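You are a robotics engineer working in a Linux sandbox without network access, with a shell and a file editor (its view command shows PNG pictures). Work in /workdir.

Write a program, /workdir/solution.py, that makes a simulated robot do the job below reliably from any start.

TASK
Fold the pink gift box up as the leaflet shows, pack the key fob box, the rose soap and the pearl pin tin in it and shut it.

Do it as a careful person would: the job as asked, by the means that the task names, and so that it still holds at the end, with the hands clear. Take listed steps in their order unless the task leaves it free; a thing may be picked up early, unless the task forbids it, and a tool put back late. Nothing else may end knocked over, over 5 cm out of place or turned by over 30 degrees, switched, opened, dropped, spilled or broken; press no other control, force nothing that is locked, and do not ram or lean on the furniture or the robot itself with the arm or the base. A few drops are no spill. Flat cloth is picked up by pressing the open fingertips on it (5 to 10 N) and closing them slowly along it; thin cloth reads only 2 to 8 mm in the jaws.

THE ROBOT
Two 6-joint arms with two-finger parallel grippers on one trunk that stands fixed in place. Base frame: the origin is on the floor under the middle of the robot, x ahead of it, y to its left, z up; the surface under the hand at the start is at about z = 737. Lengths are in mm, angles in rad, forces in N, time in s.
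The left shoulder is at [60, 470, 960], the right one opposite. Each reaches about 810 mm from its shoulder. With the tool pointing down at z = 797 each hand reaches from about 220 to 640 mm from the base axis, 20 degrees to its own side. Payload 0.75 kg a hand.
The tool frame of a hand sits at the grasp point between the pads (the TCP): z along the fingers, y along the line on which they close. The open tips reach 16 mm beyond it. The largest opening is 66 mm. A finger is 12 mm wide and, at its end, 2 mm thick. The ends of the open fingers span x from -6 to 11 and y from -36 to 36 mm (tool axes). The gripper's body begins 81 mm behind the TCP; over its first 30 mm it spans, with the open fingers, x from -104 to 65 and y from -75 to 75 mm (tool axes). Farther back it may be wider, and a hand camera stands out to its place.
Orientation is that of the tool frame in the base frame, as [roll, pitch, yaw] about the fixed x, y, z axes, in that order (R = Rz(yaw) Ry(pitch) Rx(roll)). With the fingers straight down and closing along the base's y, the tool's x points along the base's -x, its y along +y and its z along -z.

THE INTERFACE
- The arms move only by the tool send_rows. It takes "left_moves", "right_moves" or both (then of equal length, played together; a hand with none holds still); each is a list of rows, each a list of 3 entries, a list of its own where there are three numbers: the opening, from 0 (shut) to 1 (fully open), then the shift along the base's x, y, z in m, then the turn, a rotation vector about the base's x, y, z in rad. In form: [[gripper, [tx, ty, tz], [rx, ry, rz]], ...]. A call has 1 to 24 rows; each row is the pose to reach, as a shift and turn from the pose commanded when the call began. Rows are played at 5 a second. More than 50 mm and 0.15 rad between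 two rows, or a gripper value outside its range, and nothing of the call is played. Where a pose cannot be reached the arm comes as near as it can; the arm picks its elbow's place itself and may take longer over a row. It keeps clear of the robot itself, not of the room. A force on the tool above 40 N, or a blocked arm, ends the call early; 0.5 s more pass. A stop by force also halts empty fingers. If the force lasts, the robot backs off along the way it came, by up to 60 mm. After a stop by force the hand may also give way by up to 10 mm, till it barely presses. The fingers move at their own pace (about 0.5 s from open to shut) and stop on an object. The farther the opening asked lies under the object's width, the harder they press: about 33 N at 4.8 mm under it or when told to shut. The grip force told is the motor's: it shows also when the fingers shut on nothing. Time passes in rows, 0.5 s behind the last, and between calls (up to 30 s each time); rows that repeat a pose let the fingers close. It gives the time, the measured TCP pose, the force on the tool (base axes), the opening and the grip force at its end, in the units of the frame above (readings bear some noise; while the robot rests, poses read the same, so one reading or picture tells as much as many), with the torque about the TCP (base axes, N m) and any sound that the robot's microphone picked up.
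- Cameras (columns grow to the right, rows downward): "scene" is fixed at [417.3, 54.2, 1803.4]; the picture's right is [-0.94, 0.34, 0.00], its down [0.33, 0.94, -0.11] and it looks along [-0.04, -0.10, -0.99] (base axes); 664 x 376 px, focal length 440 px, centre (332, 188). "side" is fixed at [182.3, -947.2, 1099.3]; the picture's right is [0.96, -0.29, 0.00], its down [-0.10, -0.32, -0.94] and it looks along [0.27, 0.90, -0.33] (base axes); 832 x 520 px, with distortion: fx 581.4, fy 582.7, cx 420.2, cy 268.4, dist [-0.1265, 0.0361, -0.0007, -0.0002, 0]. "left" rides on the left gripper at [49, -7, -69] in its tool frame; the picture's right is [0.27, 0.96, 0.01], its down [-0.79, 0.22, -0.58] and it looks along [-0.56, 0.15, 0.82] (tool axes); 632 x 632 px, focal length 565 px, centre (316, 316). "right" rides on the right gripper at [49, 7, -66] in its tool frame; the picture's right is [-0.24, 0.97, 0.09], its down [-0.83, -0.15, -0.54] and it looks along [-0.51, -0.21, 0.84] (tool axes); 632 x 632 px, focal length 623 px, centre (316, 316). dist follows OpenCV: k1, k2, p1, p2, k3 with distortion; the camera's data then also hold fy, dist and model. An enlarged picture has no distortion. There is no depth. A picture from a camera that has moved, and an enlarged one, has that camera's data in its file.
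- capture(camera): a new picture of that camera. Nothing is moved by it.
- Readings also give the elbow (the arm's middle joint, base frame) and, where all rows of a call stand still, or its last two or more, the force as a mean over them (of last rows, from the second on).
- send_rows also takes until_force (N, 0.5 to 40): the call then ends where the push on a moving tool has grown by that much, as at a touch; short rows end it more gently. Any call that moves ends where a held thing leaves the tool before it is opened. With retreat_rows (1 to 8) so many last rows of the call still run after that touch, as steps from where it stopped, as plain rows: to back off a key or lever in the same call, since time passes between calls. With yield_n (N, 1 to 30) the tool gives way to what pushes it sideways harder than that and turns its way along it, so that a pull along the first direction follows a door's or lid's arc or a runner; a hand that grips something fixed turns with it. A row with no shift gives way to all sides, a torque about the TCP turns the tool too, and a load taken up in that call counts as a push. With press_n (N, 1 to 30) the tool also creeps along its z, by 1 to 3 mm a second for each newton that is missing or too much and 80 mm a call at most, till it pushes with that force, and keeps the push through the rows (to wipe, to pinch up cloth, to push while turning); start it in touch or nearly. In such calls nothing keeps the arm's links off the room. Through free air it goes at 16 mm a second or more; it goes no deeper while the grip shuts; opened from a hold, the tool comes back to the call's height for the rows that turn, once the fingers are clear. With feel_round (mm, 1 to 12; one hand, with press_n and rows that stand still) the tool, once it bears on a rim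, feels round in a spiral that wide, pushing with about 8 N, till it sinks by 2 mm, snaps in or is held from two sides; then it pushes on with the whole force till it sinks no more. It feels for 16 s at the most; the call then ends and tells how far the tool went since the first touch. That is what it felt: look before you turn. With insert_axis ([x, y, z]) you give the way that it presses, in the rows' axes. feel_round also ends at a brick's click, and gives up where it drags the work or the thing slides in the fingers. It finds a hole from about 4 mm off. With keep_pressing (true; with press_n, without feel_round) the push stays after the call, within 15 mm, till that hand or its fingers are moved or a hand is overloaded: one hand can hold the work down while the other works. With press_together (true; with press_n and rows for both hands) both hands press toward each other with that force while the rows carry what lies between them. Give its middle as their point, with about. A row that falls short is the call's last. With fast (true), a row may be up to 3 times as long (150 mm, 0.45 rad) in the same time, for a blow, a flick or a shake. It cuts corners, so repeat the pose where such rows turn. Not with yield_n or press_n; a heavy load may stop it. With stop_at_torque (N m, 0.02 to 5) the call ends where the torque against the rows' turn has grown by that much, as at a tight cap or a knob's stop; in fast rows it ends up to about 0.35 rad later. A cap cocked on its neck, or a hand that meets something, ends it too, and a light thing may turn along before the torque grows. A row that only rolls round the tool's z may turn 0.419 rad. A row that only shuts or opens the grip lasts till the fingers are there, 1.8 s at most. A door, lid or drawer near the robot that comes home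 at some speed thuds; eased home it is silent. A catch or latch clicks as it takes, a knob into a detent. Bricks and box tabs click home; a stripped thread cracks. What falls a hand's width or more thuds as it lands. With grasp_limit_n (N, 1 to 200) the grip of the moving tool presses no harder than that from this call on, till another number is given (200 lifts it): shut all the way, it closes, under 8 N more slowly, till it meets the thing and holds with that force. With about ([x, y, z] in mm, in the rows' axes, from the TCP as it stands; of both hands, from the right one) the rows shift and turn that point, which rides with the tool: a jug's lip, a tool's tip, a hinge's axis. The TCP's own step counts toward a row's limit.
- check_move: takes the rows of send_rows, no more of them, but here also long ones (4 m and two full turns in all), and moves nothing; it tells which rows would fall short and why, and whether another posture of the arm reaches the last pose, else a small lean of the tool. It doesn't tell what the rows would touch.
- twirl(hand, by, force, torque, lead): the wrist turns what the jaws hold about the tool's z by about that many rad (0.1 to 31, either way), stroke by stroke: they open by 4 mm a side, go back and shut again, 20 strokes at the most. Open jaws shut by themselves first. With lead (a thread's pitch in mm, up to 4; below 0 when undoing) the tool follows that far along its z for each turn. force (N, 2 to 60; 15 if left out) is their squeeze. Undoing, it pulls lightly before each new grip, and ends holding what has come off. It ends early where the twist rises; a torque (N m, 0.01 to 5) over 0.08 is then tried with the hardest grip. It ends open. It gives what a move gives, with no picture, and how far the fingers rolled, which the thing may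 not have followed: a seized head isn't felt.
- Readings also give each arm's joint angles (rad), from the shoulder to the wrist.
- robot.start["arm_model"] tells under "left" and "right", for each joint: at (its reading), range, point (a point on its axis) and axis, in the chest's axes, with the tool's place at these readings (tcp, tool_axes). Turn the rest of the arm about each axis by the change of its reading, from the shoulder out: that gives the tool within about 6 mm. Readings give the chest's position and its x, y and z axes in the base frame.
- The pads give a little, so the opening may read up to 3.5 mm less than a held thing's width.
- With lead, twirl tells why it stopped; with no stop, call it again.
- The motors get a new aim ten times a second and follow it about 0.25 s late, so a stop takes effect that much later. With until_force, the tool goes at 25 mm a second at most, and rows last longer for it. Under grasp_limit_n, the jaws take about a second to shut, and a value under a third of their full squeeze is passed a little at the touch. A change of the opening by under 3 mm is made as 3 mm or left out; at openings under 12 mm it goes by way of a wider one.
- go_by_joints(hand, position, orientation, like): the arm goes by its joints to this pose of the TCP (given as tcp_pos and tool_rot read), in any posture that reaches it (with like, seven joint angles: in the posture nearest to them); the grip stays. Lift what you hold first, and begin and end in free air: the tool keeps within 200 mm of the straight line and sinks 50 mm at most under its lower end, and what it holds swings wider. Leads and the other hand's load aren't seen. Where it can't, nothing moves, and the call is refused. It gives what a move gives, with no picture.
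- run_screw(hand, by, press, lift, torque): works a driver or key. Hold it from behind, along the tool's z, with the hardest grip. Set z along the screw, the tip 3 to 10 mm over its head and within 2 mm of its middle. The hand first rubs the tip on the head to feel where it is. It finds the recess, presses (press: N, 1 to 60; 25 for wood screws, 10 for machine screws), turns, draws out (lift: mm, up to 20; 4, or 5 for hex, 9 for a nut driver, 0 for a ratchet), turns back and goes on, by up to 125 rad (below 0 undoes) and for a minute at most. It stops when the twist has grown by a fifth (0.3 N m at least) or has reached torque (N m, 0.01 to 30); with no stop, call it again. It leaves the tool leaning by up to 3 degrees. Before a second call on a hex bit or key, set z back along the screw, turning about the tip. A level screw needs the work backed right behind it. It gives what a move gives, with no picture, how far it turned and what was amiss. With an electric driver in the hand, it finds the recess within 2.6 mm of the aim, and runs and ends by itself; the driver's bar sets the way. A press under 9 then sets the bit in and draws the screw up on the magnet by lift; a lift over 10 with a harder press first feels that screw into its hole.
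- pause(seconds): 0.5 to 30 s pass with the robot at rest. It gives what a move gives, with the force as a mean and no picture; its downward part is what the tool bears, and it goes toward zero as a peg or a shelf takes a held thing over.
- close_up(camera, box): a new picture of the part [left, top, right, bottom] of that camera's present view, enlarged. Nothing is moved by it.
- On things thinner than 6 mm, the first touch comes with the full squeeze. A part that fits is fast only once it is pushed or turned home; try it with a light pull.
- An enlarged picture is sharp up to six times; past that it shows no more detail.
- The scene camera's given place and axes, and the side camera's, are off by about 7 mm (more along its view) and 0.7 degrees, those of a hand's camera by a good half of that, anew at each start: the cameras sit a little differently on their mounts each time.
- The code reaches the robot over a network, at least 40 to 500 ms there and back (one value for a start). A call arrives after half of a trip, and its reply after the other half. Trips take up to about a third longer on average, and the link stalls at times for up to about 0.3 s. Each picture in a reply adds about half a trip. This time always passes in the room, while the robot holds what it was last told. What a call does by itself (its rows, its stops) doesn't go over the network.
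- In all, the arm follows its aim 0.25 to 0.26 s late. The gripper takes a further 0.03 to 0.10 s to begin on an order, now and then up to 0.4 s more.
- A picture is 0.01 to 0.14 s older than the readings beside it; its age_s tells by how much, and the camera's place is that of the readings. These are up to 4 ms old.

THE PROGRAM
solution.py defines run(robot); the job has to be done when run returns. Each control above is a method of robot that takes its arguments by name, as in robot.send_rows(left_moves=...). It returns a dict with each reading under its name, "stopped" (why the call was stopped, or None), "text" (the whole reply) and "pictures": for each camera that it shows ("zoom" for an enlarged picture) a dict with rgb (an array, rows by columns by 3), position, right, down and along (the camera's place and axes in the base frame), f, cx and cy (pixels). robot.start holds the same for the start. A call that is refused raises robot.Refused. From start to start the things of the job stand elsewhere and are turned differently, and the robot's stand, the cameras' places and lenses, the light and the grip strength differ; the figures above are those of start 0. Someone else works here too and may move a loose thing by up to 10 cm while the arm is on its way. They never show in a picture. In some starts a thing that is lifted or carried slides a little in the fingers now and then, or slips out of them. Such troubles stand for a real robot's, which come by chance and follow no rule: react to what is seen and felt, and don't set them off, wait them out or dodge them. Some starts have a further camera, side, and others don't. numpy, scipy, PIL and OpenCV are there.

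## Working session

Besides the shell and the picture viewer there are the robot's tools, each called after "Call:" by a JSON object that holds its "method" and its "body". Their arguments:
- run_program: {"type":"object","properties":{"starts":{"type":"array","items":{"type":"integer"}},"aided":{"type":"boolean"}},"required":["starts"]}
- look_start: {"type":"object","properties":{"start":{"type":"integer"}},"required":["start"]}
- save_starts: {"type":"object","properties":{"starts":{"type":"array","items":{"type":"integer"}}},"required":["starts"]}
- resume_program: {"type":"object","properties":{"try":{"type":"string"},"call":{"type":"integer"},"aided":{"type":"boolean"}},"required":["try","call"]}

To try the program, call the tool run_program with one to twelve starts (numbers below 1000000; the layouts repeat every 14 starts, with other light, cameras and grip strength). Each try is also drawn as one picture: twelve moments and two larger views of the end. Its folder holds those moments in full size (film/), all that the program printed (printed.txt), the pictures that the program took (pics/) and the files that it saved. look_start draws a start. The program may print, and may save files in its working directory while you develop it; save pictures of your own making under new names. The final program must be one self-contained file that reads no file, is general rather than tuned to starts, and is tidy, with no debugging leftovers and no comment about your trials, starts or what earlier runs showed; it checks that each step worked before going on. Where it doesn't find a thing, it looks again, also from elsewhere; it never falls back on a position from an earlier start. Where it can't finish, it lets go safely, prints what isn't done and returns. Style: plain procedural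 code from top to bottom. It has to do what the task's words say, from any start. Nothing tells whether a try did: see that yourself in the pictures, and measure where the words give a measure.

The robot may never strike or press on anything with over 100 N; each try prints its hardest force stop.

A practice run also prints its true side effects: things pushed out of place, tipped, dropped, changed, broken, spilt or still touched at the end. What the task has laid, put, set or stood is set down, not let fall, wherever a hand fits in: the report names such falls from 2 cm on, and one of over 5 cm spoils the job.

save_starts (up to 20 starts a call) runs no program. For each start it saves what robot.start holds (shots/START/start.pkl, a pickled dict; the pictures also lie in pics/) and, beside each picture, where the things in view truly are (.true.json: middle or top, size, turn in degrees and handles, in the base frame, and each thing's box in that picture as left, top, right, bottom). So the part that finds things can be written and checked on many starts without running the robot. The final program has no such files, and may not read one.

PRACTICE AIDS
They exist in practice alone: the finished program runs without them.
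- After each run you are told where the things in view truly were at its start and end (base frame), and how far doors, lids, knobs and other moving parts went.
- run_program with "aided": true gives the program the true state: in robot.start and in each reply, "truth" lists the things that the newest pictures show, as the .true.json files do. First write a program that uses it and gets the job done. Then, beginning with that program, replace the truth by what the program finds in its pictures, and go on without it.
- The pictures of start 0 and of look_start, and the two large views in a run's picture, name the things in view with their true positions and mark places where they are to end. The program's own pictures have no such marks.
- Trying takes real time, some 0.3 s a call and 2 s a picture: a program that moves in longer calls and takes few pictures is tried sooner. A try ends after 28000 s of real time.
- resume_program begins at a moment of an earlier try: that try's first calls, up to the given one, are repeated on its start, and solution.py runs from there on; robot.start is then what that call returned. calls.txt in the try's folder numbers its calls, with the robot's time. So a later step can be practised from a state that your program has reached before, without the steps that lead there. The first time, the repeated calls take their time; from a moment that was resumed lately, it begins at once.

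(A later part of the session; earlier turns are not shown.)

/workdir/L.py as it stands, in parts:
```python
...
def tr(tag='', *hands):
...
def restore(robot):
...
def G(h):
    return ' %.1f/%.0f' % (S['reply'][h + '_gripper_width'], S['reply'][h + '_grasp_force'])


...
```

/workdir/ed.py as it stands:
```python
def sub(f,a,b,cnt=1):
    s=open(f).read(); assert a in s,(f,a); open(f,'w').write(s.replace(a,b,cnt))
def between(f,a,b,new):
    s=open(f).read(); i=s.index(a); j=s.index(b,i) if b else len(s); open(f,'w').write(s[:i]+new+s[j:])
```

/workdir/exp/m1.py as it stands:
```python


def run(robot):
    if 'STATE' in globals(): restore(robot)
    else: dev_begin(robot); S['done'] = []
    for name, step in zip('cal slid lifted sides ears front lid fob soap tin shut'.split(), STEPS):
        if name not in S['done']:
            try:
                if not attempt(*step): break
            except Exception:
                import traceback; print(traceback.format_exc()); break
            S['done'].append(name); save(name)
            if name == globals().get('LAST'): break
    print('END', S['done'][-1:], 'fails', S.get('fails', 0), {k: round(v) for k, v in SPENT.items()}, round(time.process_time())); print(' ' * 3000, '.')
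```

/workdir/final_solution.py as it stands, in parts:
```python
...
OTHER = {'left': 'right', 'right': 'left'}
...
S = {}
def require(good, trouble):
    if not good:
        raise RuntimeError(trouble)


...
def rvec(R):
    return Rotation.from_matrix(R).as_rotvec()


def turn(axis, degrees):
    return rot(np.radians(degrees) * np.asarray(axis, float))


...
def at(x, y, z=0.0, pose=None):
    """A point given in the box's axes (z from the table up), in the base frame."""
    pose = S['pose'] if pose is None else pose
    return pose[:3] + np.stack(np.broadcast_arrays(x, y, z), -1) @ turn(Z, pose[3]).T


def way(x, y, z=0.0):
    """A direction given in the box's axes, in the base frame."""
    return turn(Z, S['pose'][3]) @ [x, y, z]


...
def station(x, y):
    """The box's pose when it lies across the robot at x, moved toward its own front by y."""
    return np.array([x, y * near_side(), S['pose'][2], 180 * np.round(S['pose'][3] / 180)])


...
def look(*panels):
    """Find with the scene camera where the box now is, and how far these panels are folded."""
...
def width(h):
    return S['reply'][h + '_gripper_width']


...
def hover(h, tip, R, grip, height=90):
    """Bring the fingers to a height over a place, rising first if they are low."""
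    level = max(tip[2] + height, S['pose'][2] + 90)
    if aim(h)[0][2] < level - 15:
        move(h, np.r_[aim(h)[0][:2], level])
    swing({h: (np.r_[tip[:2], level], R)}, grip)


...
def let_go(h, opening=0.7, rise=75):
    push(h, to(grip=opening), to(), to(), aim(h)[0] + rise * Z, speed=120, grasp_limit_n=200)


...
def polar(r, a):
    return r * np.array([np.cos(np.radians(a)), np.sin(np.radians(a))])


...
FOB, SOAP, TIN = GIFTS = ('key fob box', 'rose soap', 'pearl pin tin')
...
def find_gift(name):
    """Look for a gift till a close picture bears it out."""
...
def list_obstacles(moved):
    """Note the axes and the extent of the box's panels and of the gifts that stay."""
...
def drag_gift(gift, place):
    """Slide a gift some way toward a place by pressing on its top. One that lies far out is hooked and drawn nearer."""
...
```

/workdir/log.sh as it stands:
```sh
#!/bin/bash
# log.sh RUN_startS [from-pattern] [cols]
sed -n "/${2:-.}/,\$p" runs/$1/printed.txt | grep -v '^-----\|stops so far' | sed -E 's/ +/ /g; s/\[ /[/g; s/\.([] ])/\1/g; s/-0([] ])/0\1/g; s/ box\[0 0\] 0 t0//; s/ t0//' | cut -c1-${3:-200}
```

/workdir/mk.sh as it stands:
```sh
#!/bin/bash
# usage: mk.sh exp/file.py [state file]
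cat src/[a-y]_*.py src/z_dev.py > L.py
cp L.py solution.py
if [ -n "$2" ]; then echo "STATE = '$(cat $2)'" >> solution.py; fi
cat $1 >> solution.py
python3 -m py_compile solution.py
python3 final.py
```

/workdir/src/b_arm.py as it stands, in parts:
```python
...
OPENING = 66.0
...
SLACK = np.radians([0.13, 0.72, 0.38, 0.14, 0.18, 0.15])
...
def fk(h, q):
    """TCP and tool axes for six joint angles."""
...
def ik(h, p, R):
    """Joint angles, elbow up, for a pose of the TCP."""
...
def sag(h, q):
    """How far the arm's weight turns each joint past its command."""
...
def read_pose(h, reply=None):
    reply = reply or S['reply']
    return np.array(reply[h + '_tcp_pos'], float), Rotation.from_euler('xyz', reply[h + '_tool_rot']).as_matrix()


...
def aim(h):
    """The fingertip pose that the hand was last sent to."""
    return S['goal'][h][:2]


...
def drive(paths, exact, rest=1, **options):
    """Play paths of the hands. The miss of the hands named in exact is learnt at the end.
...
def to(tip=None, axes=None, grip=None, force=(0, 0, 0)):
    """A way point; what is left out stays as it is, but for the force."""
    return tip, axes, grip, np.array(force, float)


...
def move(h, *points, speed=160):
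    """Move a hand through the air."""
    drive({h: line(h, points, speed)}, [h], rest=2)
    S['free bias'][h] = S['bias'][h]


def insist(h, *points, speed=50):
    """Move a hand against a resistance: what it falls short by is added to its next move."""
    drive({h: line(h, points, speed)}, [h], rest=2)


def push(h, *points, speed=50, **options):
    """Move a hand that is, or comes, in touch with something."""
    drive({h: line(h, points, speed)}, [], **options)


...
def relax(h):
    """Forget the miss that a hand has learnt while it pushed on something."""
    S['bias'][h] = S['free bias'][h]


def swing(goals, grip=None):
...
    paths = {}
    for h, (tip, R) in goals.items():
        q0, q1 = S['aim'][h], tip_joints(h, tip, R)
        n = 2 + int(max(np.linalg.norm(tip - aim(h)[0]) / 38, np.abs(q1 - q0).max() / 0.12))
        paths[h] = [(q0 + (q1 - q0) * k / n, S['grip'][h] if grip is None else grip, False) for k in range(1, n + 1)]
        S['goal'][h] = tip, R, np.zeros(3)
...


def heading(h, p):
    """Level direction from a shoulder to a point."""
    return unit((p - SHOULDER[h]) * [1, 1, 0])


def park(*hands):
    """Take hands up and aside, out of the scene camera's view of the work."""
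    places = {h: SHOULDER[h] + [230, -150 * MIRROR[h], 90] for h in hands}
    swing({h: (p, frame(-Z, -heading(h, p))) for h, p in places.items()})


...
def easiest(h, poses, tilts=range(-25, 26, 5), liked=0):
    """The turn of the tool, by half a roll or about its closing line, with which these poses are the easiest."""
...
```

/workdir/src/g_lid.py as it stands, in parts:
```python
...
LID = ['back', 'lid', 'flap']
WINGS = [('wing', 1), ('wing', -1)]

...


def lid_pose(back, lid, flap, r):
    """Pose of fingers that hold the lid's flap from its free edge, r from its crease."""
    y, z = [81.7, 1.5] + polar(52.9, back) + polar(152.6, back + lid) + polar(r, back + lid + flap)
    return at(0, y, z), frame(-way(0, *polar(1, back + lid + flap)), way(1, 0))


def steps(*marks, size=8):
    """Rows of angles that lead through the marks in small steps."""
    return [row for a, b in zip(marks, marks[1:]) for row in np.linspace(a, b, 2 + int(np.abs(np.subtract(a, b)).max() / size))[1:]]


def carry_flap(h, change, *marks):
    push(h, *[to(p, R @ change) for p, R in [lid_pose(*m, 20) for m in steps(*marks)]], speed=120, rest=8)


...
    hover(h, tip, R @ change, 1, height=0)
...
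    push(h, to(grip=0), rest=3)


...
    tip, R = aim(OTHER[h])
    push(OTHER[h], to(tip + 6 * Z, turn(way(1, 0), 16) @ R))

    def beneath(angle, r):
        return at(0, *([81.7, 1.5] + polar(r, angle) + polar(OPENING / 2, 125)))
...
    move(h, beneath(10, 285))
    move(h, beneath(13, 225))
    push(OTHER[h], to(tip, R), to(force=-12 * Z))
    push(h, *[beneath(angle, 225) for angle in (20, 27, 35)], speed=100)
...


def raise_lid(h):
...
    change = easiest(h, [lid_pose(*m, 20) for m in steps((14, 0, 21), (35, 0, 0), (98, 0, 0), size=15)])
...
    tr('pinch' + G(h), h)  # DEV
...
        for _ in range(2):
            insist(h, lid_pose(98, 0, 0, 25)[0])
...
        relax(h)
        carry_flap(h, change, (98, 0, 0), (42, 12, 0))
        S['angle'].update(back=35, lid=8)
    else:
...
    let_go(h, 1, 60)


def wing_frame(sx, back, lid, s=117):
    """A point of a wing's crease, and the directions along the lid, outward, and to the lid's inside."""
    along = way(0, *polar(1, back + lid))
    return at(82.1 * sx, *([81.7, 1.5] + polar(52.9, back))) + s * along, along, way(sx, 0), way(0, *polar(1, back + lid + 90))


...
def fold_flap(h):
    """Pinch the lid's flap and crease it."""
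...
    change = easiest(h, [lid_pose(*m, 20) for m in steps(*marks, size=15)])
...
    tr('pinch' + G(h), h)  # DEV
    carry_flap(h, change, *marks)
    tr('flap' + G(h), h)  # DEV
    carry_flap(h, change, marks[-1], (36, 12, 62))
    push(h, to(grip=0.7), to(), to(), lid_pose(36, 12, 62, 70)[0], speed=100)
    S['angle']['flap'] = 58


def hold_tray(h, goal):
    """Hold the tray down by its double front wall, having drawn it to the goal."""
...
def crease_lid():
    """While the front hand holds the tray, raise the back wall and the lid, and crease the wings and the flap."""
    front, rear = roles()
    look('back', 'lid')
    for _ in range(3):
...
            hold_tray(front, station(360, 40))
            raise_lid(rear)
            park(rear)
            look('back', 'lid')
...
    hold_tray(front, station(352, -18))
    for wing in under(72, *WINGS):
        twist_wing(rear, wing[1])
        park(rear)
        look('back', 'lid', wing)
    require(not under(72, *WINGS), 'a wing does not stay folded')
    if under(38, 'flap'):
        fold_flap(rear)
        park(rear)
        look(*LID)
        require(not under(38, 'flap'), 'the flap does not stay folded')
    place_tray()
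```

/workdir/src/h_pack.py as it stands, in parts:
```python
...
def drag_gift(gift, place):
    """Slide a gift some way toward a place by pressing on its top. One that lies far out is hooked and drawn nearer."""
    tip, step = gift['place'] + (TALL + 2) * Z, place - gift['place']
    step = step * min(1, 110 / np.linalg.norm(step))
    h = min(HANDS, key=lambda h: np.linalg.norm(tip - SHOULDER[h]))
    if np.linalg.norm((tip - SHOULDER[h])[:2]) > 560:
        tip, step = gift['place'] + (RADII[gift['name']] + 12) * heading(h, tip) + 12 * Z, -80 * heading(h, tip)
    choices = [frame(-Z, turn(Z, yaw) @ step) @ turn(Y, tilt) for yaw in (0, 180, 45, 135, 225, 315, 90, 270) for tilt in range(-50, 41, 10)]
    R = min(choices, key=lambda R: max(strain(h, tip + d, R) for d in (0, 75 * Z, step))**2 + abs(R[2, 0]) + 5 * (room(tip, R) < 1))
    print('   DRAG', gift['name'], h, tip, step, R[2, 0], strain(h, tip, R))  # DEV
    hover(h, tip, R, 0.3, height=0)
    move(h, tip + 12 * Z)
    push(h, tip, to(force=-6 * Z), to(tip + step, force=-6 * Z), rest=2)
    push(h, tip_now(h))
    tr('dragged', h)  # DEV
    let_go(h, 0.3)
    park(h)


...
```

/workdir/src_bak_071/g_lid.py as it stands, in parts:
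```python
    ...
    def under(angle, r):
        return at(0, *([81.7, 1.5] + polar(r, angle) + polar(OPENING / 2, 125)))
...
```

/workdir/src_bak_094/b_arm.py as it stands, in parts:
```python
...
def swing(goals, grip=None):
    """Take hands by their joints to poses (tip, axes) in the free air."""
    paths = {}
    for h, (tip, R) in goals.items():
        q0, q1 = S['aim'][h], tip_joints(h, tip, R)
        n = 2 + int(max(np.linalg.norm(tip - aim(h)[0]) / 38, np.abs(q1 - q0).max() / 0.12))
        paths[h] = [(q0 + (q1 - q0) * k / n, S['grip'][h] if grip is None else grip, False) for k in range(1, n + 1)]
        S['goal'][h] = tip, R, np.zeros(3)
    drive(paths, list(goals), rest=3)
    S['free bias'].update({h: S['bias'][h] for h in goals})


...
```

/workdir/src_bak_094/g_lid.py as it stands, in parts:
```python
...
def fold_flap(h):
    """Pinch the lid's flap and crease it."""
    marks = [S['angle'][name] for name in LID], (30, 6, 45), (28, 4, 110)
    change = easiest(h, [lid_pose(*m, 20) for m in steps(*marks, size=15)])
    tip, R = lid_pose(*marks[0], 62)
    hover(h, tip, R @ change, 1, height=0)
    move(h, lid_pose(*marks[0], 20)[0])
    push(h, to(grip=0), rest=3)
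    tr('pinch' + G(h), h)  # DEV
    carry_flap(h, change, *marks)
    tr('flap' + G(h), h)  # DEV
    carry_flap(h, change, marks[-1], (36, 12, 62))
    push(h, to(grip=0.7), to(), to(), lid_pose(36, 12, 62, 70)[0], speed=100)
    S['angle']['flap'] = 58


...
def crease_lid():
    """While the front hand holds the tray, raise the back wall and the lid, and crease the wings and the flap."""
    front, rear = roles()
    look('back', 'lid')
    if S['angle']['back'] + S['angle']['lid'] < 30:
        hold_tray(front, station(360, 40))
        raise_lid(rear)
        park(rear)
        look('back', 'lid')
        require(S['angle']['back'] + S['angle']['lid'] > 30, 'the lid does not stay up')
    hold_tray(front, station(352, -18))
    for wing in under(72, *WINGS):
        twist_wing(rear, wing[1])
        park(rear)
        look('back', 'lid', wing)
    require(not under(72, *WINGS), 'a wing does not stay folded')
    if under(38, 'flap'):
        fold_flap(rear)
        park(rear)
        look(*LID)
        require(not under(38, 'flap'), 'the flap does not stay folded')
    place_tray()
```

```bash
cd /workdir; python3 - <<'E'
from ed import *
f='src/b_arm.py'
sub(f,'''    """Take hands by their joints to poses (tip, axes) in the free air."""''','''    """Take hands by their joints to poses (tip, axes) in the free air, where their readings tell what is commanded."""''',1)
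sub(f,'''    drive(paths, list(goals), rest=3)
    S['free bias'].update({h: S['bias'][h] for h in goals})
''','''    drive(paths, [], rest=3)
    for h in goals:
        q = S['rest'][h] = ik(h, *read_pose(h))
        was = S['command'][h]  # DEV
        S['command'][h] = fk(h, q - sag(h, q) + SLACK * S['drag'][h])
        S.setdefault('anchors', []).append(np.r_[S['robot'].n, h == 'left', S['command'][h][0] - was[0], np.degrees(rvec(S['command'][h][1] @ was[1].T))])  # DEV
        S['bias'][h] = S['free bias'][h] = np.zeros(6)
''',1)
f='src/g_lid.py'
s=open(f).read()
a=s.index('def raise_lid'); b=s.index('def wing_frame')
s=s[:a]+'''def take_flap(h, change):
    """Pinch the flap of a lid that stands off the table."""
    tip, R = lid_pose(*lid_angles(), 62)
    hover(h, tip, R @ change, 1, height=0)
    move(h, lid_pose(*lid_angles(), 20)[0])
    push(h, to(grip=0), rest=3)


def scoop_flap(h, change):
    """Tip the tray till the flat lid is off the table, lift that on a finger, and pinch its flap."""
    tip, R = aim(OTHER[h])
    push(OTHER[h], to(tip + 6 * Z, turn(way(1, 0), 16) @ R))

    def beneath(angle, r):
        return at(0, *([81.7, 1.5] + polar(r, angle) + polar(OPENING / 2, 125)))
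    hover(h, beneath(10, 285), lid_pose(35, 0, 0, 20)[1] @ change, 1, height=60)
    move(h, beneath(10, 285))
    move(h, beneath(13, 225))
    push(OTHER[h], to(tip, R), to(force=-12 * Z))
    push(h, *[beneath(angle, 225) for angle in (20, 27, 35)], speed=100)
    S['angle'].update(back=36, lid=0)
    push(h, to(lid_pose(*lid_angles(), 20)[0], grip=0), rest=4, speed=100)


def raise_lid(h):
    """Take the lid by its flap and pull the back wall upright."""
    change = easiest(h, [lid_pose(*m, 20) for m in steps((14, 0, 21), (35, 0, 0), (98, 0, 0), size=15)])
    (take_flap if sum(lid_angles()) > 28 else scoop_flap)(h, change)
    tr('pinch' + G(h), h)  # DEV
    if width(h) > 0.8:
        carry_flap(h, change, lid_angles(), (50, 0, 0), (98, 0, 0))
        for _ in range(2):
            insist(h, lid_pose(98, 0, 0, 25)[0])
        tr('up' + G(h), h)  # DEV
        relax(h)
        carry_flap(h, change, (98, 0, 0), (42, 12, 0))
        S['angle'].update(back=35, lid=8)
    else:
        S['angle'].update(back=10, lid=10)
    let_go(h, 1, 60)


'''+s[b:]
open(f,'w').write(s)
sub(f,'''def lid_pose(''','''def lid_angles():
    return [S['angle'][name] for name in LID]


def lid_pose(''',1)
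sub(f,'''    marks = [S['angle'][name] for name in LID], (30, 6, 45), (28, 4, 110)''','''    marks = lid_angles(), (30, 6, 45), (28, 4, 110)''',1)
sub(f,'''    tip, R = lid_pose(*marks[0], 62)
    hover(h, tip, R @ change, 1, height=0)
    move(h, lid_pose(*marks[0], 20)[0])
    push(h, to(grip=0), rest=3)
''','''    take_flap(h, change)
''',1)
sub(f,'''    if S['angle']['back'] + S['angle']['lid'] < 30:
        hold_tray(front, station(360, 40))
        raise_lid(rear)
        park(rear)
        look('back', 'lid')
        require(S['angle']['back'] + S['angle']['lid'] > 30, 'the lid does not stay up')
''','''    for _ in range(3):
        if under(26, 'back') and under(40, *WINGS) == WINGS:
            hold_tray(front, station(360, 40))
            raise_lid(rear)
            park(rear)
            look('back', 'lid')
    require(S['angle']['back'] + S['angle']['lid'] > 28, 'the lid does not stay up')
''',1)
E
cat > exp/m3.py <<'E'


def run(robot):
    restore(robot)
    try: crease_lid()
    except Exception as e: print(e)
    print(np.array(S['anchors']))
    print(' ' * 3000, '.')
E
./mk.sh exp/m3.py runs/095_start51/front.state
```

```text
(no output)
```

Call:
{"method": "resume_program", "body": {"try": "095_start51", "call": 346, "aided": true}}

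```text
start 51: the program ran to its end; ended at 830 s after 76 calls; force stops 0; side effects: none; picture: runs/101_start51/film.png
truly, at the start (base frame, mm): pink gift box middle [404.0, -90.0, 733.0], turned 17.0 degrees; key fob box middle [476.0, 358.0, 741.0], turned -176.0 degrees; pink gift box inside top [404.0, -88.0, 735.0], turned 17.0 degrees; rose soap middle [387.0, 352.0, 742.0], turned -89.0 degrees; pearl pin tin middle [265.0, 401.0, 741.0], turned 35.0 degrees; pink gift box back wall middle [372.0, 13.0, 733.0], turned to -0.0 degrees (shut 90.0, open 0.0); pink gift box left side middle [296.0, -124.0, 733.0], turned to -0.0 degrees (shut 90.0, open 0.0); pink gift box left back ear middle [264.0, -21.0, 733.0], turned to 0.0 degrees (shut 90.0, open 0.0); pink gift box front wall middle [437.0, -193.0, 733.0], turned to -0.0 degrees (shut 90.0, open 0.0); pink gift box lid middle [341.0, 112.0, 733.0], turned to 0.0 degrees (shut 90.0, open 0.0); pink gift box right side middle [512.0, -56.0, 733.0], turned to -0.0 degrees (shut 90.0, open 0.0); pink gift box right back ear middle [480.0, 47.0, 733.0], turned to 0.0 degrees (shut 90.0, open 0.0); pink gift box left front ear middle [329.0, -226.0, 733.0], turned to -0.0 degrees (shut 90.0, open 0.0); pink gift box left lid wing middle [242.0, 84.0, 733.0], turned to 0.0 degrees (shut 90.0, open 0.0); pink gift box lid flap middle [311.0, 205.0, 733.0], turned to 0.0 degrees (shut 90.0, open 0.0); pink gift box right lid wing middle [438.0, 146.0, 733.0], turned to 0.0 degrees (shut 90.0, open 0.0)
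truly, at the end (base frame, mm): pink gift box middle [353.0, 15.0, 733.0], turned 0.0 degrees; key fob box middle [479.0, 419.0, 741.0], turned -176.0 degrees; pink gift box inside top [353.0, 17.0, 735.0], turned 0.0 degrees; rose soap middle [404.0, 399.0, 742.0], turned -90.0 degrees; pearl pin tin middle [265.0, 401.0, 741.0], turned 35.0 degrees; grey plug middle [340.0, -465.0, 738.0], turned 1.0 degrees; pink gift box lid flap middle [353.0, 257.0, 881.0], turned to 56.7 degrees (shut 90.0, open 0.0)
truly, parts that move: pink gift box back wall turns from 90 (shut) to 0 (open) degrees: -0 at the start, -2 to 31.3 on the way, 31.2 at the end; pink gift box left side turns from 90 (shut) to 0 (open) degrees: -0 at the start, -0 to 89.5 on the way, 88.7 at the end; pink gift box left back ear turns from 90 (shut) to 0 (open) degrees: 0 at the start, 0 to 83.5 on the way, 83.2 at the end; pink gift box front wall turns from 90 (shut) to 0 (open) degrees: -0 at the start, -0 to 90.4 on the way, 89.6 at the end; pink gift box lid turns from 90 (shut) to 0 (open) degrees: 0 at the start, -1.4 to 30.1 on the way, 8.8 at the end; pink gift box right side turns from 90 (shut) to 0 (open) degrees: -0 at the start, -0 to 89.5 on the way, 89 at the end; pink gift box right back ear turns from 90 (shut) to 0 (open) degrees: 0 at the start, 0 to 88.6 on the way, 83.7 at the end; pink gift box left front ear turns from 90 (shut) to 0 (open) degrees: -0 at the start, -0 to -0 on the way, -0 at the end
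                                                                                                                                                                                                                                                                                                                                                                                                                                                                                                                                                                                                                                                                                                                                                                                                                                                                                                                                                                                                                                                                                                                                                                                                                                                                                                                                                                                                                                                                                                                                                                                                                                                                                                                                                                                                                                                                                                                                                                                                                                                                                                                                                                                                                                                                                                                                                                                                                                                                                                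                                                                                                  .
```

```bash
cd /workdir; cp final_solution.py solution.py; ./log.sh 101_start51 . 130
```

```text
[347] LOOK [377 3 4] moved [0 -2 1] err [1 1 -1] bw -0(-0) lid 0(-0)
[354] LOOK [358 -42 0] moved [-2 -2 0] err [1 1 0]
[361] pinch 1.8/33 bw=-2 lid=12 box[0 -1] -1 t2 | l [2.5 266.8 133.1] e[2.5 2.7 -0.9] F[1 1 1]
[365] up 1.8/33 Rbe=89 lid=25 flap=-4 box[-1 -2] 0 t3 | l [1.5 51.1 230.2] e[1.5 1.5 0.4] F[-4 10 -4]
[369] LOOK [358 -43 0] moved [-1 -2 -1] err [0 0 -1] bw 33(31) lid 11(13)
[376] LOOK [353 19 0] moved [1 1 0] err [2 0 0]
[384] twisted 7.3/33 Rbe=83 bw=31 lid=4 Rw=153 flap=-15 box[-2 0] 0 t2 | l [53.4 219.6 114.7] e[4.3 5 -1 ] F[3 -3 0]
[390] LOOK [353 18 0] moved [0 -1 -1] err [2 -1 0] bw 31(30) lid 9(11) Rw 89(88)
[397] twisted 7.3/33 Lw=149 Rw=88 flap=-18 box[-1 -4] 1 | l [-58.2 217.4 106.1] e[-9.1 -3.5 -2.2] F[-3 3 1]
[403] LOOK [356 15 0] moved [2 -3 0] err [2 0 0] bw 30(31) lid 5(5) Lw 86(~86)
[406] pinch 1.8/33 Lw=86 flap=-1 box[-2 0] 0 | l [-0.2 268.2 126.5] e[-0.2 -0.7 -0.6] F[-1 0 2]
[408] flap 1.9/33 lid=10 flap=106 box[-2 0] 0 | l [1.7 241 122.5] e[1.7 -1.1 3 ] F[-2 3 0]
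[412] LOOK [355 16 0] moved [-1 1 0] err [1 1 0] bw 31(31) lid 9(9) flap 55(~57)
[419] LOOK [357 13 0] moved [1 1 0] err [2 1 0]
[[356 1 3.1 -4.9 10.3 1.1 -0.1 1 ]
 [368 1 2.2 0.8 3.2 0.3 -0.5 -0.3]
 [378 1 -2 -0.5 -2.5 0.2 -0.3 0.3]
 [389 1 0 -1 1.4 0.2 -0.2 -0.2]
 [391 1 2.2 -0.2 1.5 -0.1 -0.2 -0.4]
 [402 1 0.1 1.9 -2.7 0.1 0.6 0.6]
 [404 1 -2.7 -1.1 -1 -0.1 0 0.4]
 [411 1 -0.1 0.3 3.4 0.4 -0.5 -0.4]
 [422 0 2.9 4.4 9.2 0.6 0 0.3]]
 .
```

```bash
cd /workdir; cat > exp/m3.py <<'E'


def run(robot):
    restore(robot)
    list_obstacles(SOAP)
    drag_gift(S['gifts'][SOAP], np.r_[498, 232, 737.6]); find_gift(SOAP)
    print(' ' * 3000, '.')
E
./mk.sh exp/m3.py runs/095_start49/cal.state
```

```text
(no output)
```

Call:
{"method": "resume_program", "body": {"try": "095_start49", "call": 37, "aided": true}}

```text
start 49: the program ran to its end; ended at 100 s after 11 calls; force stops 0; side effects: none; picture: runs/102_start49/film.png
truly, at the start (base frame, mm): pink gift box middle [326.0, -194.0, 737.0], turned 157.0 degrees; key fob box middle [377.0, 89.0, 746.0], turned 172.0 degrees; pink gift box inside top [325.0, -196.0, 738.0], turned 157.0 degrees; rose soap middle [537.0, -26.0, 745.0], turned 16.0 degrees; pearl pin tin middle [529.0, -186.0, 745.0], turned 82.0 degrees; pink gift box left side middle [430.0, -238.0, 737.0], turned to -0.0 degrees (shut 90.0, open 0.0); pink gift box back wall middle [283.0, -294.0, 737.0], turned to -0.0 degrees (shut 90.0, open 0.0); pink gift box inner wall middle [391.0, -40.0, 737.0], turned to -0.0 degrees (shut 90.0, open 0.0); pink gift box front wall middle [368.0, -94.0, 737.0], turned to -0.0 degrees (shut 90.0, open 0.0); pink gift box left back ear middle [387.0, -337.0, 737.0], turned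 to 0.0 degrees (shut 90.0, open 0.0); pink gift box wall top middle [380.0, -67.0, 737.0], turned to -0.0 degrees (shut 90.0, open 0.0); pink gift box left front ear middle [472.0, -139.0, 737.0], turned to -0.0 degrees (shut 90.0, open 0.0); pink gift box right front ear middle [264.0, -51.0, 737.0], turned to -0.0 degrees (shut 90.0, open 0.0); pink gift box right side middle [222.0, -150.0, 737.0], turned to -0.0 degrees (shut 90.0, open 0.0); pink gift box right back ear middle [180.0, -249.0, 737.0], turned to 0.0 degrees (shut 90.0, open 0.0); pink gift box lid middle [243.0, -388.0, 737.0], turned to 0.0 degrees (shut 90.0, open 0.0)
truly, at the end (base frame, mm): pink gift box middle [298.0, -233.0, 737.0], turned 157.0 degrees; key fob box middle [377.0, 89.0, 746.0], turned 172.0 degrees; pink gift box inside top [297.0, -234.0, 738.0], turned 157.0 degrees; rose soap middle [443.0, -37.0, 745.0], turned 18.0 degrees; pearl pin tin middle [529.0, -186.0, 745.0], turned 82.0 degrees; box leaflet middle [521.0, -542.0, 868.0], turned -131.0 degrees; pink gift box left lid wing middle [310.0, -470.0, 737.0], turned to 0.0 degrees (shut 90.0, open 0.0); pink gift box lid flap middle [179.0, -518.0, 737.0], turned to 0.0 degrees (shut 90.0, open 0.0); folded pink t-shirt middle [466.0, 775.0, 766.0], turned 143.0 degrees; pink gift box lid middle [216.0, -428.0, 737.0], turned to 0.0 degrees (shut 90.0, open 0.0); folded green t-shirt middle [467.0, 767.0, 745.0], turned 140.0 degrees; pink gift box left back ear middle [361.0, -375.0, 737.0], turned to 0.0 degrees (shut 90.0, open 0.0); pink gift box right lid wing middle [121.0, -391.0, 737.0], turned to 0.0 degrees (shut 90.0, open 0.0); pink gift box back wall middle [256.0, -333.0, 737.0], turned to -0.0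 degrees (shut 90.0, open 0.0)
truly, parts that move: pink gift box left side turns from 90 (shut) to 0 (open) degrees: -0 at the start, -0 to -0 on the way, 0 at the end; pink gift box back wall turns from 90 (shut) to 0 (open) degrees: -0 at the start, -0 to -0 on the way, -0 at the end; pink gift box inner wall turns from 90 (shut) to 0 (open) degrees: -0 at the start, -0 to -0 on the way, -0 at the end; pink gift box front wall turns from 90 (shut) to 0 (open) degrees: -0 at the start, -0 to -0 on the way, 0 at the end; pink gift box left back ear turns from 90 (shut) to 0 (open) degrees: 0 at the start, 0 to 0 on the way, 0 at the end; pink gift box wall top turns from 90 (shut) to 0 (open) degrees: -0 at the start, -0 to -0 on the way, -0 at the end; pink gift box left front ear turns from 90 (shut) to 0 (open) degrees: -0 at the start, -0 to -0 on the way, 0 at the end; pink gift box right front ear turns from 90 (shut) to 0 (open) degrees: -0 at the start, -0 to -0 on the way, 0 at the end
                                                                                                                                                                                                                                                                                                                                                                                                                                                                                                                                                                                                                                                                                                                                                                                                                                                                                                                                                                                                                                                                                                                                                                                                                                                                                                                                                                                                                                          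                                                                                                                                                                                                                                                                                                                                                                                                                                                                                                                                                                                                                                                                                                                                                                                                                                                                                                                                                                                                                                                                                                                                                        .
```

```bash
cd /workdir; ./log.sh 102_start49 . 130; ./mk.sh exp/m1.py
```

```text
 DRAG rose soap right [580.6 10.1 749.6] [-58.8 -54.2 0 ] -0.6427876096865393 0.8864996566547385
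[42] dragged box[11 46] 0 | r [-122.2 -214.9 4.8] e[-3.1 -0.6 -1.1] F[3 4 4]
 no rose soap score 0.00
 rose soap score 1.00 at [453 -36] fit [-6 4]
 .
```

```bash
cd /workdir; python3 - <<'E'
from ed import *
sub('src/h_pack.py','-80 * heading(h, tip)','-58 * heading(h, tip)',1)
E
./mk.sh exp/m1.py
```

```text
(no output)
```

Call:
{"method": "run_program", "body": {"starts": [49,51,54,46,47,48], "aided": true}}

```text
start 49: the program ran to its end; ended at 1037 s after 477 calls; force stops 0; side effects: none; picture: runs/103_start49/film.png
truly, at the start (base frame, mm): pink gift box middle [326.0, -194.0, 737.0], turned 157.0 degrees; key fob box middle [377.0, 89.0, 746.0], turned 172.0 degrees; pink gift box inside top [325.0, -196.0, 738.0], turned 157.0 degrees; rose soap middle [537.0, -26.0, 745.0], turned 16.0 degrees; pearl pin tin middle [529.0, -186.0, 745.0], turned 82.0 degrees; pink gift box left side middle [430.0, -238.0, 737.0], turned to -0.0 degrees (shut 90.0, open 0.0); pink gift box back wall middle [283.0, -294.0, 737.0], turned to -0.0 degrees (shut 90.0, open 0.0); pink gift box inner wall middle [391.0, -40.0, 737.0], turned to -0.0 degrees (shut 90.0, open 0.0); pink gift box front wall middle [368.0, -94.0, 737.0], turned to -0.0 degrees (shut 90.0, open 0.0); pink gift box left back ear middle [387.0, -337.0, 737.0], turned to 0.0 degrees (shut 90.0, open 0.0); pink gift box wall top middle [380.0, -67.0, 737.0], turned to -0.0 degrees (shut 90.0, open 0.0); pink gift box left front ear middle [472.0, -139.0, 737.0], turned to -0.0 degrees (shut 90.0, open 0.0); pink gift box right front ear middle [264.0, -51.0, 737.0], turned to -0.0 degrees (shut 90.0, open 0.0); pink gift box right side middle [222.0, -150.0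, 737.0], turned to -0.0 degrees (shut 90.0, open 0.0); pink gift box right back ear middle [180.0, -249.0, 737.0], turned to 0.0 degrees (shut 90.0, open 0.0); pink gift box lid middle [243.0, -388.0, 737.0], turned to 0.0 degrees (shut 90.0, open 0.0)
truly, at the end (base frame, mm): pink gift box middle [355.0, 16.0, 737.0], turned 180.0 degrees; key fob box middle [388.0, 16.0, 749.0], turned 90.0 degrees; pink gift box inside top [355.0, 14.0, 738.0], turned 180.0 degrees; rose soap middle [584.0, -128.0, 745.0], turned 17.0 degrees; pearl pin tin middle [561.0, -212.0, 745.0], turned 71.0 degrees; box leaflet middle [521.0, -542.0, 868.0], turned -131.0 degrees; folded pink t-shirt middle [466.0, 775.0, 766.0], turned 143.0 degrees; folded green t-shirt middle [467.0, 767.0, 745.0], turned 140.0 degrees; pink gift box lid flap middle [355.0, -224.0, 888.0], turned to 58.1 degrees (shut 90.0, open 0.0)
truly, parts that move: pink gift box left side turns from 90 (shut) to 0 (open) degrees: -0 at the start, -0 to 161.4 on the way, 89.6 at the end; pink gift box back wall turns from 90 (shut) to 0 (open) degrees: -0 at the start, -1.9 to 39.8 on the way, 38.9 at the end; pink gift box inner wall turns from 90 (shut) to 0 (open) degrees: -0 at the start, -0 to 130.8 on the way, 101.8 at the end; pink gift box front wall turns from 90 (shut) to 0 (open) degrees: -0 at the start, -2.4 to 90.6 on the way, 89.6 at the end; pink gift box left back ear turns from 90 (shut) to 0 (open) degrees: 0 at the start, -69.1 to 154.8 on the way, 85.7 at the end; pink gift box wall top turns from 90 (shut) to 0 (open) degrees: -0 at the start, -0.1 to 80.5 on the way, 77.3 at the end; pink gift box left front ear turns from 90 (shut) to 0 (open) degrees: -0 at the start, -68.9 to 157.3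 on the way, 89.6 at the end; pink gift box right front ear turns from 90 (shut) to 0 (open) degrees: -0 at the start, -35 to 158.8 on the way, 89.6 at the end
                                                                                                                                                                                                                                                                                                                                                                                                                                                                                                                                                                                                                                                                                                                                                                                                                                                                                                                                                                                                                                                                                                                                                                                                                                                                                                                                                                                                                                                                                                                                                                                                                                                                                                                                                                                                                                                                                                                                                                                                                                                                                                                                                                                                                                                                                                                                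                                                                                                                                                                                                                                                                  .

start 51: the program ran to its end; ended at 1029 s after 534 calls; force stops 1, the hardest at 40 N; side effects: none; picture: runs/103_start51/film.png
truly, at the start (base frame, mm): pink gift box middle [404.0, -90.0, 733.0], turned 17.0 degrees; key fob box middle [476.0, 358.0, 741.0], turned -176.0 degrees; pink gift box inside top [404.0, -88.0, 735.0], turned 17.0 degrees; rose soap middle [387.0, 352.0, 742.0], turned -89.0 degrees; pearl pin tin middle [265.0, 401.0, 741.0], turned 35.0 degrees; pink gift box back wall middle [372.0, 13.0, 733.0], turned to -0.0 degrees (shut 90.0, open 0.0); pink gift box left side middle [296.0, -124.0, 733.0], turned to -0.0 degrees (shut 90.0, open 0.0); pink gift box left back ear middle [264.0, -21.0, 733.0], turned to 0.0 degrees (shut 90.0, open 0.0); pink gift box front wall middle [437.0, -193.0, 733.0], turned to -0.0 degrees (shut 90.0, open 0.0); pink gift box lid middle [341.0, 112.0, 733.0], turned to 0.0 degrees (shut 90.0, open 0.0); pink gift box right side middle [512.0, -56.0, 733.0], turned to -0.0 degrees (shut 90.0, open 0.0); pink gift box right back ear middle [480.0, 47.0, 733.0], turned to 0.0 degrees (shut 90.0, open 0.0); pink gift box left front ear middle [329.0, -226.0, 733.0], turned to -0.0 degrees (shut 90.0, open 0.0); pink gift box left lid wing middle [242.0, 84.0, 733.0], turned to 0.0 degrees (shut 90.0, open 0.0); pink gift box lid flap middle [311.0, 205.0, 733.0], turned to 0.0 degrees (shut 90.0, open 0.0); pink gift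 box right lid wing middle [438.0, 146.0, 733.0], turned to 0.0 degrees (shut 90.0, open 0.0)
truly, at the end (base frame, mm): pink gift box middle [352.0, 12.0, 733.0], turned 0.0 degrees; key fob box middle [384.0, 20.0, 744.0], turned 91.0 degrees; pink gift box inside top [352.0, 14.0, 735.0], turned 0.0 degrees; rose soap middle [326.0, -11.0, 745.0], turned -179.0 degrees; pearl pin tin middle [319.0, 55.0, 744.0], turned -34.0 degrees; grey plug middle [340.0, -465.0, 738.0], turned 1.0 degrees
truly, parts that move: pink gift box back wall turns from 90 (shut) to 0 (open) degrees: -0 at the start, -2.3 to 90.5 on the way, 88.4 at the end; pink gift box left side turns from 90 (shut) to 0 (open) degrees: -0 at the start, -0 to 155.4 on the way, 89.3 at the end; pink gift box left back ear turns from 90 (shut) to 0 (open) degrees: 0 at the start, -50.2 to 154.2 on the way, 89.5 at the end; pink gift box front wall turns from 90 (shut) to 0 (open) degrees: -0 at the start, -5.3 to 90.6 on the way, 89.7 at the end; pink gift box lid turns from 90 (shut) to 0 (open) degrees: 0 at the start, -7.7 to 92.2 on the way, 92.2 at the end; pink gift box right side turns from 90 (shut) to 0 (open) degrees: -0 at the start, -0 to 162.7 on the way, 89.3 at the end; pink gift box right back ear turns from 90 (shut) to 0 (open) degrees: 0 at the start, -76 to 155.2 on the way, 89.5 at the end; pink gift box left front ear turns from 90 (shut) to 0 (open) degrees: -0 at the start, -50.5 to 152.1 on the way, 89.6 at the end
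                                                                                                                                                                                                                                                                                                                                                                                                                                                                                                                                                                                                                                                                                                                                                                                                                                                                                                                                                                                                                                                                                                                                                                                                                                                                                                                                                                                                                                                                                                                                                                                                                                                                                                                                                                                                                                                                                                                                                                                                                                                                                                                                                                                                                                                                                                                                                                                                                                                                                                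                                                                                                  .

start 54: the program ran to its end; ended at 1207 s after 512 calls; force stops 0; side effects: none; picture: runs/103_start54/film.png
truly, at the start (base frame, mm): pink gift box middle [404.0, -80.0, 742.0], turned -169.0 degrees; key fob box middle [408.0, 305.0, 751.0], turned -142.0 degrees; pink gift box inside top [404.0, -82.0, 744.0], turned -169.0 degrees; rose soap middle [515.0, 251.0, 750.0], turned 94.0 degrees; pearl pin tin middle [687.0, 258.0, 750.0], turned 76.0 degrees; pink gift box inner wall middle [371.0, 84.0, 742.0], turned to -0.0 degrees (shut 90.0, open 0.0); pink gift box right side middle [293.0, -103.0, 742.0], turned to 0.0 degrees (shut 90.0, open 0.0); pink gift box wall top middle [377.0, 55.0, 742.0], turned to -0.0 degrees (shut 90.0, open 0.0); pink gift box right front ear middle [272.0, 3.0, 742.0], turned to -0.0 degrees (shut 90.0, open 0.0); pink gift box right back ear middle [314.0, -208.0, 742.0], turned to 0.0 degrees (shut 90.0, open 0.0); pink gift box left front ear middle [493.0, 47.0, 742.0], turned to -0.0 degrees (shut 90.0, open 0.0); pink gift box front wall middle [382.0, 26.0, 742.0], turned to -0.0 degrees (shut 90.0, open 0.0); pink gift box back wall middle [425.0, -187.0, 742.0], turned to -0.0 degrees (shut 90.0, open 0.0); pink gift box right lid wing middle [346.0, -311.0, 742.0], turned to 0.0 degrees (shut 90.0, open 0.0); pink gift box left side middle [515.0, -58.0, 742.0], turned to -0.0 degrees (shut 90.0, open 0.0); pink gift box lid middle [445.0, -288.0, 742.0], turned to 0.0 degrees (shut 90.0, open 0.0)
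truly, at the end (base frame, mm): pink gift box middle [358.0, 14.0, 742.0], turned -178.0 degrees; key fob box middle [394.0, 8.0, 754.0], turned -87.0 degrees; pink gift box inside top [358.0, 13.0, 744.0], turned -178.0 degrees; rose soap middle [325.0, 36.0, 753.0], turned -178.0 degrees; pearl pin tin middle [328.0, -20.0, 753.0], turned 8.0 degrees
truly, parts that move: pink gift box inner wall turns from 90 (shut) to 0 (open) degrees: -0 at the start, -0 to 130.4 on the way, 101.9 at the end; pink gift box right side turns from 90 (shut) to 0 (open) degrees: 0 at the start, 0 to 152.1 on the way, 89.4 at the end; pink gift box wall top turns from 90 (shut) to 0 (open) degrees: -0 at the start, -0.1 to 81.1 on the way, 77.1 at the end; pink gift box right front ear turns from 90 (shut) to 0 (open) degrees: -0 at the start, -38 to 156 on the way, 89.6 at the end; pink gift box right back ear turns from 90 (shut) to 0 (open) degrees: 0 at the start, -38.4 to 155.3 on the way, 89.6 at the end; pink gift box left front ear turns from 90 (shut) to 0 (open) degrees: -0 at the start, -73.6 to 155.9 on the way, 89.6 at the end; pink gift box front wall turns from 90 (shut) to 0 (open) degrees: -0 at the start, -1.3 to 90.6 on the way, 89.6 at the end; pink gift box back wall turns from 90 (shut) to 0 (open) degrees: -0 at the start, -2.7 to 90.5 on the way, 89.1 at the end
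                                                                                                                                                                                                                                                                                                                                                                                                                                                                                                                                                                                                                                                                                                                                                                                                                                                                                                                                                                                                                                                                                                                                                                                                                                                                                                                                                                                                                                                                                                                                                                                                                                                                                                                                                                                                                                                                                                                                                                                                                                                                                                                                                                                                                                                                                                                                                                                                                                                                                                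                                                                                                  .

start 46: the program ran to its end; ended at 1083 s after 466 calls; force stops 0; side effects: none; picture: runs/103_start46/film.png
truly, at the start (base frame, mm): pink gift box middle [395.0, -13.0, 735.0], turned -179.0 degrees; key fob box middle [404.0, 385.0, 743.0], turned 174.0 degrees; pink gift box inside top [395.0, -15.0, 737.0], turned -179.0 degrees; rose soap middle [523.0, 276.0, 743.0], turned -164.0 degrees; pearl pin tin middle [252.0, 241.0, 743.0], turned 58.0 degrees; pink gift box right side middle [282.0, -16.0, 735.0], turned to -0.0 degrees (shut 90.0, open 0.0); pink gift box right front ear middle [280.0, 92.0, 735.0], turned to -0.0 degrees (shut 90.0, open 0.0); pink gift box right back ear middle [284.0, -123.0, 735.0], turned to 0.0 degrees (shut 90.0, open 0.0); pink gift box front wall middle [393.0, 95.0, 735.0], turned to -0.0 degrees (shut 90.0, open 0.0); pink gift box wall top middle [392.0, 125.0, 735.0], turned to -0.0 degrees (shut 90.0, open 0.0); pink gift box back wall middle [397.0, -121.0, 735.0], turned to -0.0 degrees (shut 90.0, open 0.0); pink gift box inner wall middle [391.0, 154.0, 735.0], turned to -0.0 degrees (shut 90.0, open 0.0); pink gift box left side middle [508.0, -11.0, 735.0], turned to -0.0 degrees (shut 90.0, open 0.0); pink gift box left front ear middle [506.0, 97.0, 735.0], turned to -0.0 degrees (shut 90.0, open 0.0); pink gift box right lid wing middle [297.0, -230.0, 735.0], turned to 0.0 degrees (shut 90.0, open 0.0); pink gift box left back ear middle [510.0, -118.0, 735.0], turned to 0.0 degrees (shut 90.0, open 0.0)
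truly, at the end (base frame, mm): pink gift box middle [356.0, 12.0, 735.0], turned -178.0 degrees; key fob box middle [389.0, 13.0, 746.0], turned -88.0 degrees; pink gift box inside top [356.0, 11.0, 737.0], turned -178.0 degrees; rose soap middle [324.0, 37.0, 746.0], turned -178.0 degrees; pearl pin tin middle [324.0, -28.0, 746.0], turned 149.0 degrees; grey plug middle [339.0, -504.0, 740.0], turned 1.0 degrees
truly, parts that move: pink gift box right side turns from 90 (shut) to 0 (open) degrees: -0 at the start, -0 to 159 on the way, 89.5 at the end; pink gift box right front ear turns from 90 (shut) to 0 (open) degrees: -0 at the start, -61.8 to 153.8 on the way, 89.6 at the end; pink gift box right back ear turns from 90 (shut) to 0 (open) degrees: 0 at the start, -62 to 156.4 on the way, 89.5 at the end; pink gift box front wall turns from 90 (shut) to 0 (open) degrees: -0 at the start, -4.2 to 90.6 on the way, 89.6 at the end; pink gift box wall top turns from 90 (shut) to 0 (open) degrees: -0 at the start, -0 to 80.7 on the way, 76.9 at the end; pink gift box back wall turns from 90 (shut) to 0 (open) degrees: -0 at the start, -2.8 to 90.5 on the way, 88.3 at the end; pink gift box inner wall turns from 90 (shut) to 0 (open) degrees: -0 at the start, -0 to 132.6 on the way, 102.1 at the end; pink gift box left side turns from 90 (shut) to 0 (open) degrees: -0 at the start, -0 to 161.3 on the way, 89.8 at the end
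                                                                                                                                                                                                                                                                                                                                                                                                                                                                                                                                                                                                                                                                                                                                                                                                                                                                                                                                                                                                                                                                                                                                                                                                                                                                                                                                                                                                                                                                                                                                                                                                                                                                                                                                                                                                                                                                                                                                                                                                                                                                                                                                                                                                                                                                                                                                                                                                                                                                                                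                                                                                                  .

start 47: the program ran to its end; ended at 1109 s after 538 calls; force stops 0; side effects: none; picture: runs/103_start47/film.png
truly, at the start (base frame, mm): pink gift box middle [409.0, -80.0, 735.0], turned 147.0 degrees; key fob box middle [277.0, 271.0, 743.0], turned 112.0 degrees; pink gift box inside top [409.0, -82.0, 736.0], turned 147.0 degrees; rose soap middle [412.0, 236.0, 743.0], turned -78.0 degrees; pearl pin tin middle [502.0, 215.0, 743.0], turned 73.0 degrees; pink gift box right side middle [314.0, -19.0, 735.0], turned to -0.0 degrees (shut 90.0, open 0.0); pink gift box right front ear middle [373.0, 71.0, 735.0], turned to -0.0 degrees (shut 90.0, open 0.0); pink gift box right back ear middle [256.0, -109.0, 735.0], turned to 0.0 degrees (shut 90.0, open 0.0); pink gift box back wall middle [351.0, -171.0, 735.0], turned to -0.0 degrees (shut 90.0, open 0.0); pink gift box front wall middle [468.0, 11.0, 735.0], turned to -0.0 degrees (shut 90.0, open 0.0); pink gift box wall top middle [485.0, 36.0, 735.0], turned to -0.0 degrees (shut 90.0, open 0.0); pink gift box inner wall middle [500.0, 60.0, 735.0], turned to -0.0 degrees (shut 90.0, open 0.0); pink gift box left side middle [504.0, -142.0, 735.0], turned to -0.0 degrees (shut 90.0, open 0.0); pink gift box right lid wing middle [207.0, -205.0, 735.0], turned to 0.0 degrees (shut 90.0, open 0.0); pink gift box left back ear middle [446.0, -232.0, 735.0], turned to 0.0 degrees (shut 90.0, open 0.0); pink gift box left front ear middle [563.0, -51.0, 735.0], turned to -0.0 degrees (shut 90.0, open 0.0)
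truly, at the end (base frame, mm): pink gift box middle [355.0, 7.0, 735.0], turned -179.0 degrees; key fob box middle [387.0, 8.0, 746.0], turned 91.0 degrees; pink gift box inside top [355.0, 6.0, 736.0], turned -179.0 degrees; rose soap middle [325.0, 31.0, 746.0], turned 1.0 degrees; pearl pin tin middle [325.0, -29.0, 746.0], turned 44.0 degrees; grey plug middle [321.0, -551.0, 739.0], turned -2.0 degrees
truly, parts that move: pink gift box right side turns from 90 (shut) to 0 (open) degrees: -0 at the start, -0 to 158.6 on the way, 89.3 at the end; pink gift box right front ear turns from 90 (shut) to 0 (open) degrees: -0 at the start, -60.4 to 159.3 on the way, 89.6 at the end; pink gift box right back ear turns from 90 (shut) to 0 (open) degrees: 0 at the start, -60.4 to 153.5 on the way, 89.7 at the end; pink gift box back wall turns from 90 (shut) to 0 (open) degrees: -0 at the start, -1.9 to 90.5 on the way, 90.1 at the end; pink gift box front wall turns from 90 (shut) to 0 (open) degrees: -0 at the start, -2 to 90.6 on the way, 89.6 at the end; pink gift box wall top turns from 90 (shut) to 0 (open) degrees: -0 at the start, -0.1 to 80.3 on the way, 76.1 at the end; pink gift box inner wall turns from 90 (shut) to 0 (open) degrees: -0 at the start, -0 to 132.1 on the way, 102.9 at the end; pink gift box left side turns from 90 (shut) to 0 (open) degrees: -0 at the start, -0 to 156.1 on the way, 89.3 at the end
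                                                                                                                                                                                                                                                                                                                                                                                                                                                                                                                                                                                                                                                                                                                                                                                                                                                                                                                                                                                                                                                                                                                                                                                                                                                                                                                                                                                                                                                                                                                                                                                                                                                                                                                                                                                                                                                                                                                                                                                                                                                                                                                                                                                                                                                                                                                                                                                                                                                                                                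                                                                                                  .

start 48: the program ran to its end; ended at 1168 s after 534 calls; force stops 0; side effects: none; picture: runs/103_start48/film.png
truly, at the start (base frame, mm): pink gift box middle [419.0, -78.0, 734.0], turned 160.0 degrees; key fob box middle [519.0, 208.0, 742.0], turned 58.0 degrees; pink gift box inside top [419.0, -79.0, 736.0], turned 160.0 degrees; rose soap middle [421.0, 330.0, 742.0], turned 118.0 degrees; pearl pin tin middle [294.0, 162.0, 742.0], turned 143.0 degrees; pink gift box right side middle [313.0, -40.0, 734.0], turned to -0.0 degrees (shut 90.0, open 0.0); pink gift box right back ear middle [277.0, -141.0, 734.0], turned to 0.0 degrees (shut 90.0, open 0.0); pink gift box right front ear middle [349.0, 61.0, 734.0], turned to -0.0 degrees (shut 90.0, open 0.0); pink gift box back wall middle [383.0, -180.0, 734.0], turned to -0.0 degrees (shut 90.0, open 0.0); pink gift box front wall middle [456.0, 24.0, 734.0], turned to -0.0 degrees (shut 90.0, open 0.0); pink gift box wall top middle [466.0, 52.0, 734.0], turned to -0.0 degrees (shut 90.0, open 0.0); pink gift box inner wall middle [475.0, 80.0, 734.0], turned to -0.0 degrees (shut 90.0, open 0.0); pink gift box left side middle [526.0, -116.0, 734.0], turned to -0.0 degrees (shut 90.0, open 0.0); pink gift box left back ear middle [490.0, -217.0, 734.0], turned to 0.0 degrees (shut 90.0, open 0.0); pink gift box left front ear middle [562.0, -14.0, 734.0], turned to -0.0 degrees (shut 90.0, open 0.0); pink gift box right lid wing middle [251.0, -246.0, 734.0], turned to 0.0 degrees (shut 90.0, open 0.0)
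truly, at the end (base frame, mm): pink gift box middle [361.0, 19.0, 734.0], turned -178.0 degrees; key fob box middle [392.0, 19.0, 745.0], turned 92.0 degrees; pink gift box inside top [361.0, 17.0, 736.0], turned -178.0 degrees; rose soap middle [330.0, 43.0, 745.0], turned -179.0 degrees; pearl pin tin middle [328.0, -24.0, 745.0], turned -156.0 degrees; grey plug middle [460.0, -582.0, 739.0], turned 5.0 degrees
truly, parts that move: pink gift box right side turns from 90 (shut) to 0 (open) degrees: -0 at the start, -0 to 150.1 on the way, 89.4 at the end; pink gift box right back ear turns from 90 (shut) to 0 (open) degrees: 0 at the start, -32.9 to 153.6 on the way, 89.5 at the end; pink gift box right front ear turns from 90 (shut) to 0 (open) degrees: -0 at the start, -33.6 to 158.2 on the way, 89.6 at the end; pink gift box back wall turns from 90 (shut) to 0 (open) degrees: -0 at the start, -2 to 90.5 on the way, 89 at the end; pink gift box front wall turns from 90 (shut) to 0 (open) degrees: -0 at the start, -1.7 to 90.6 on the way, 89.6 at the end; pink gift box wall top turns from 90 (shut) to 0 (open) degrees: -0 at the start, -0.1 to 80.2 on the way, 76.6 at the end; pink gift box inner wall turns from 90 (shut) to 0 (open) degrees: -0 at the start, -0 to 132.7 on the way, 102.5 at the end; pink gift box left side turns from 90 (shut) to 0 (open) degrees: -0 at the start, -0 to 156.4 on the way, 89.7 at the end
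                                                                                                                                                                                                                                                                                                                                                                                                                                                                                                                                                                                                                                                                                                                                                                                                                                                                                                                                                                                                                                                                                                                                                                                                                                                                                                                                                                                                                                                                                                                                                                                                                                                                                                                                                                                                                                                                                                                                                                                                                                                                                                                                                                                                                                                                                                                                                                                                                                                                                                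                                                                                                  .
```

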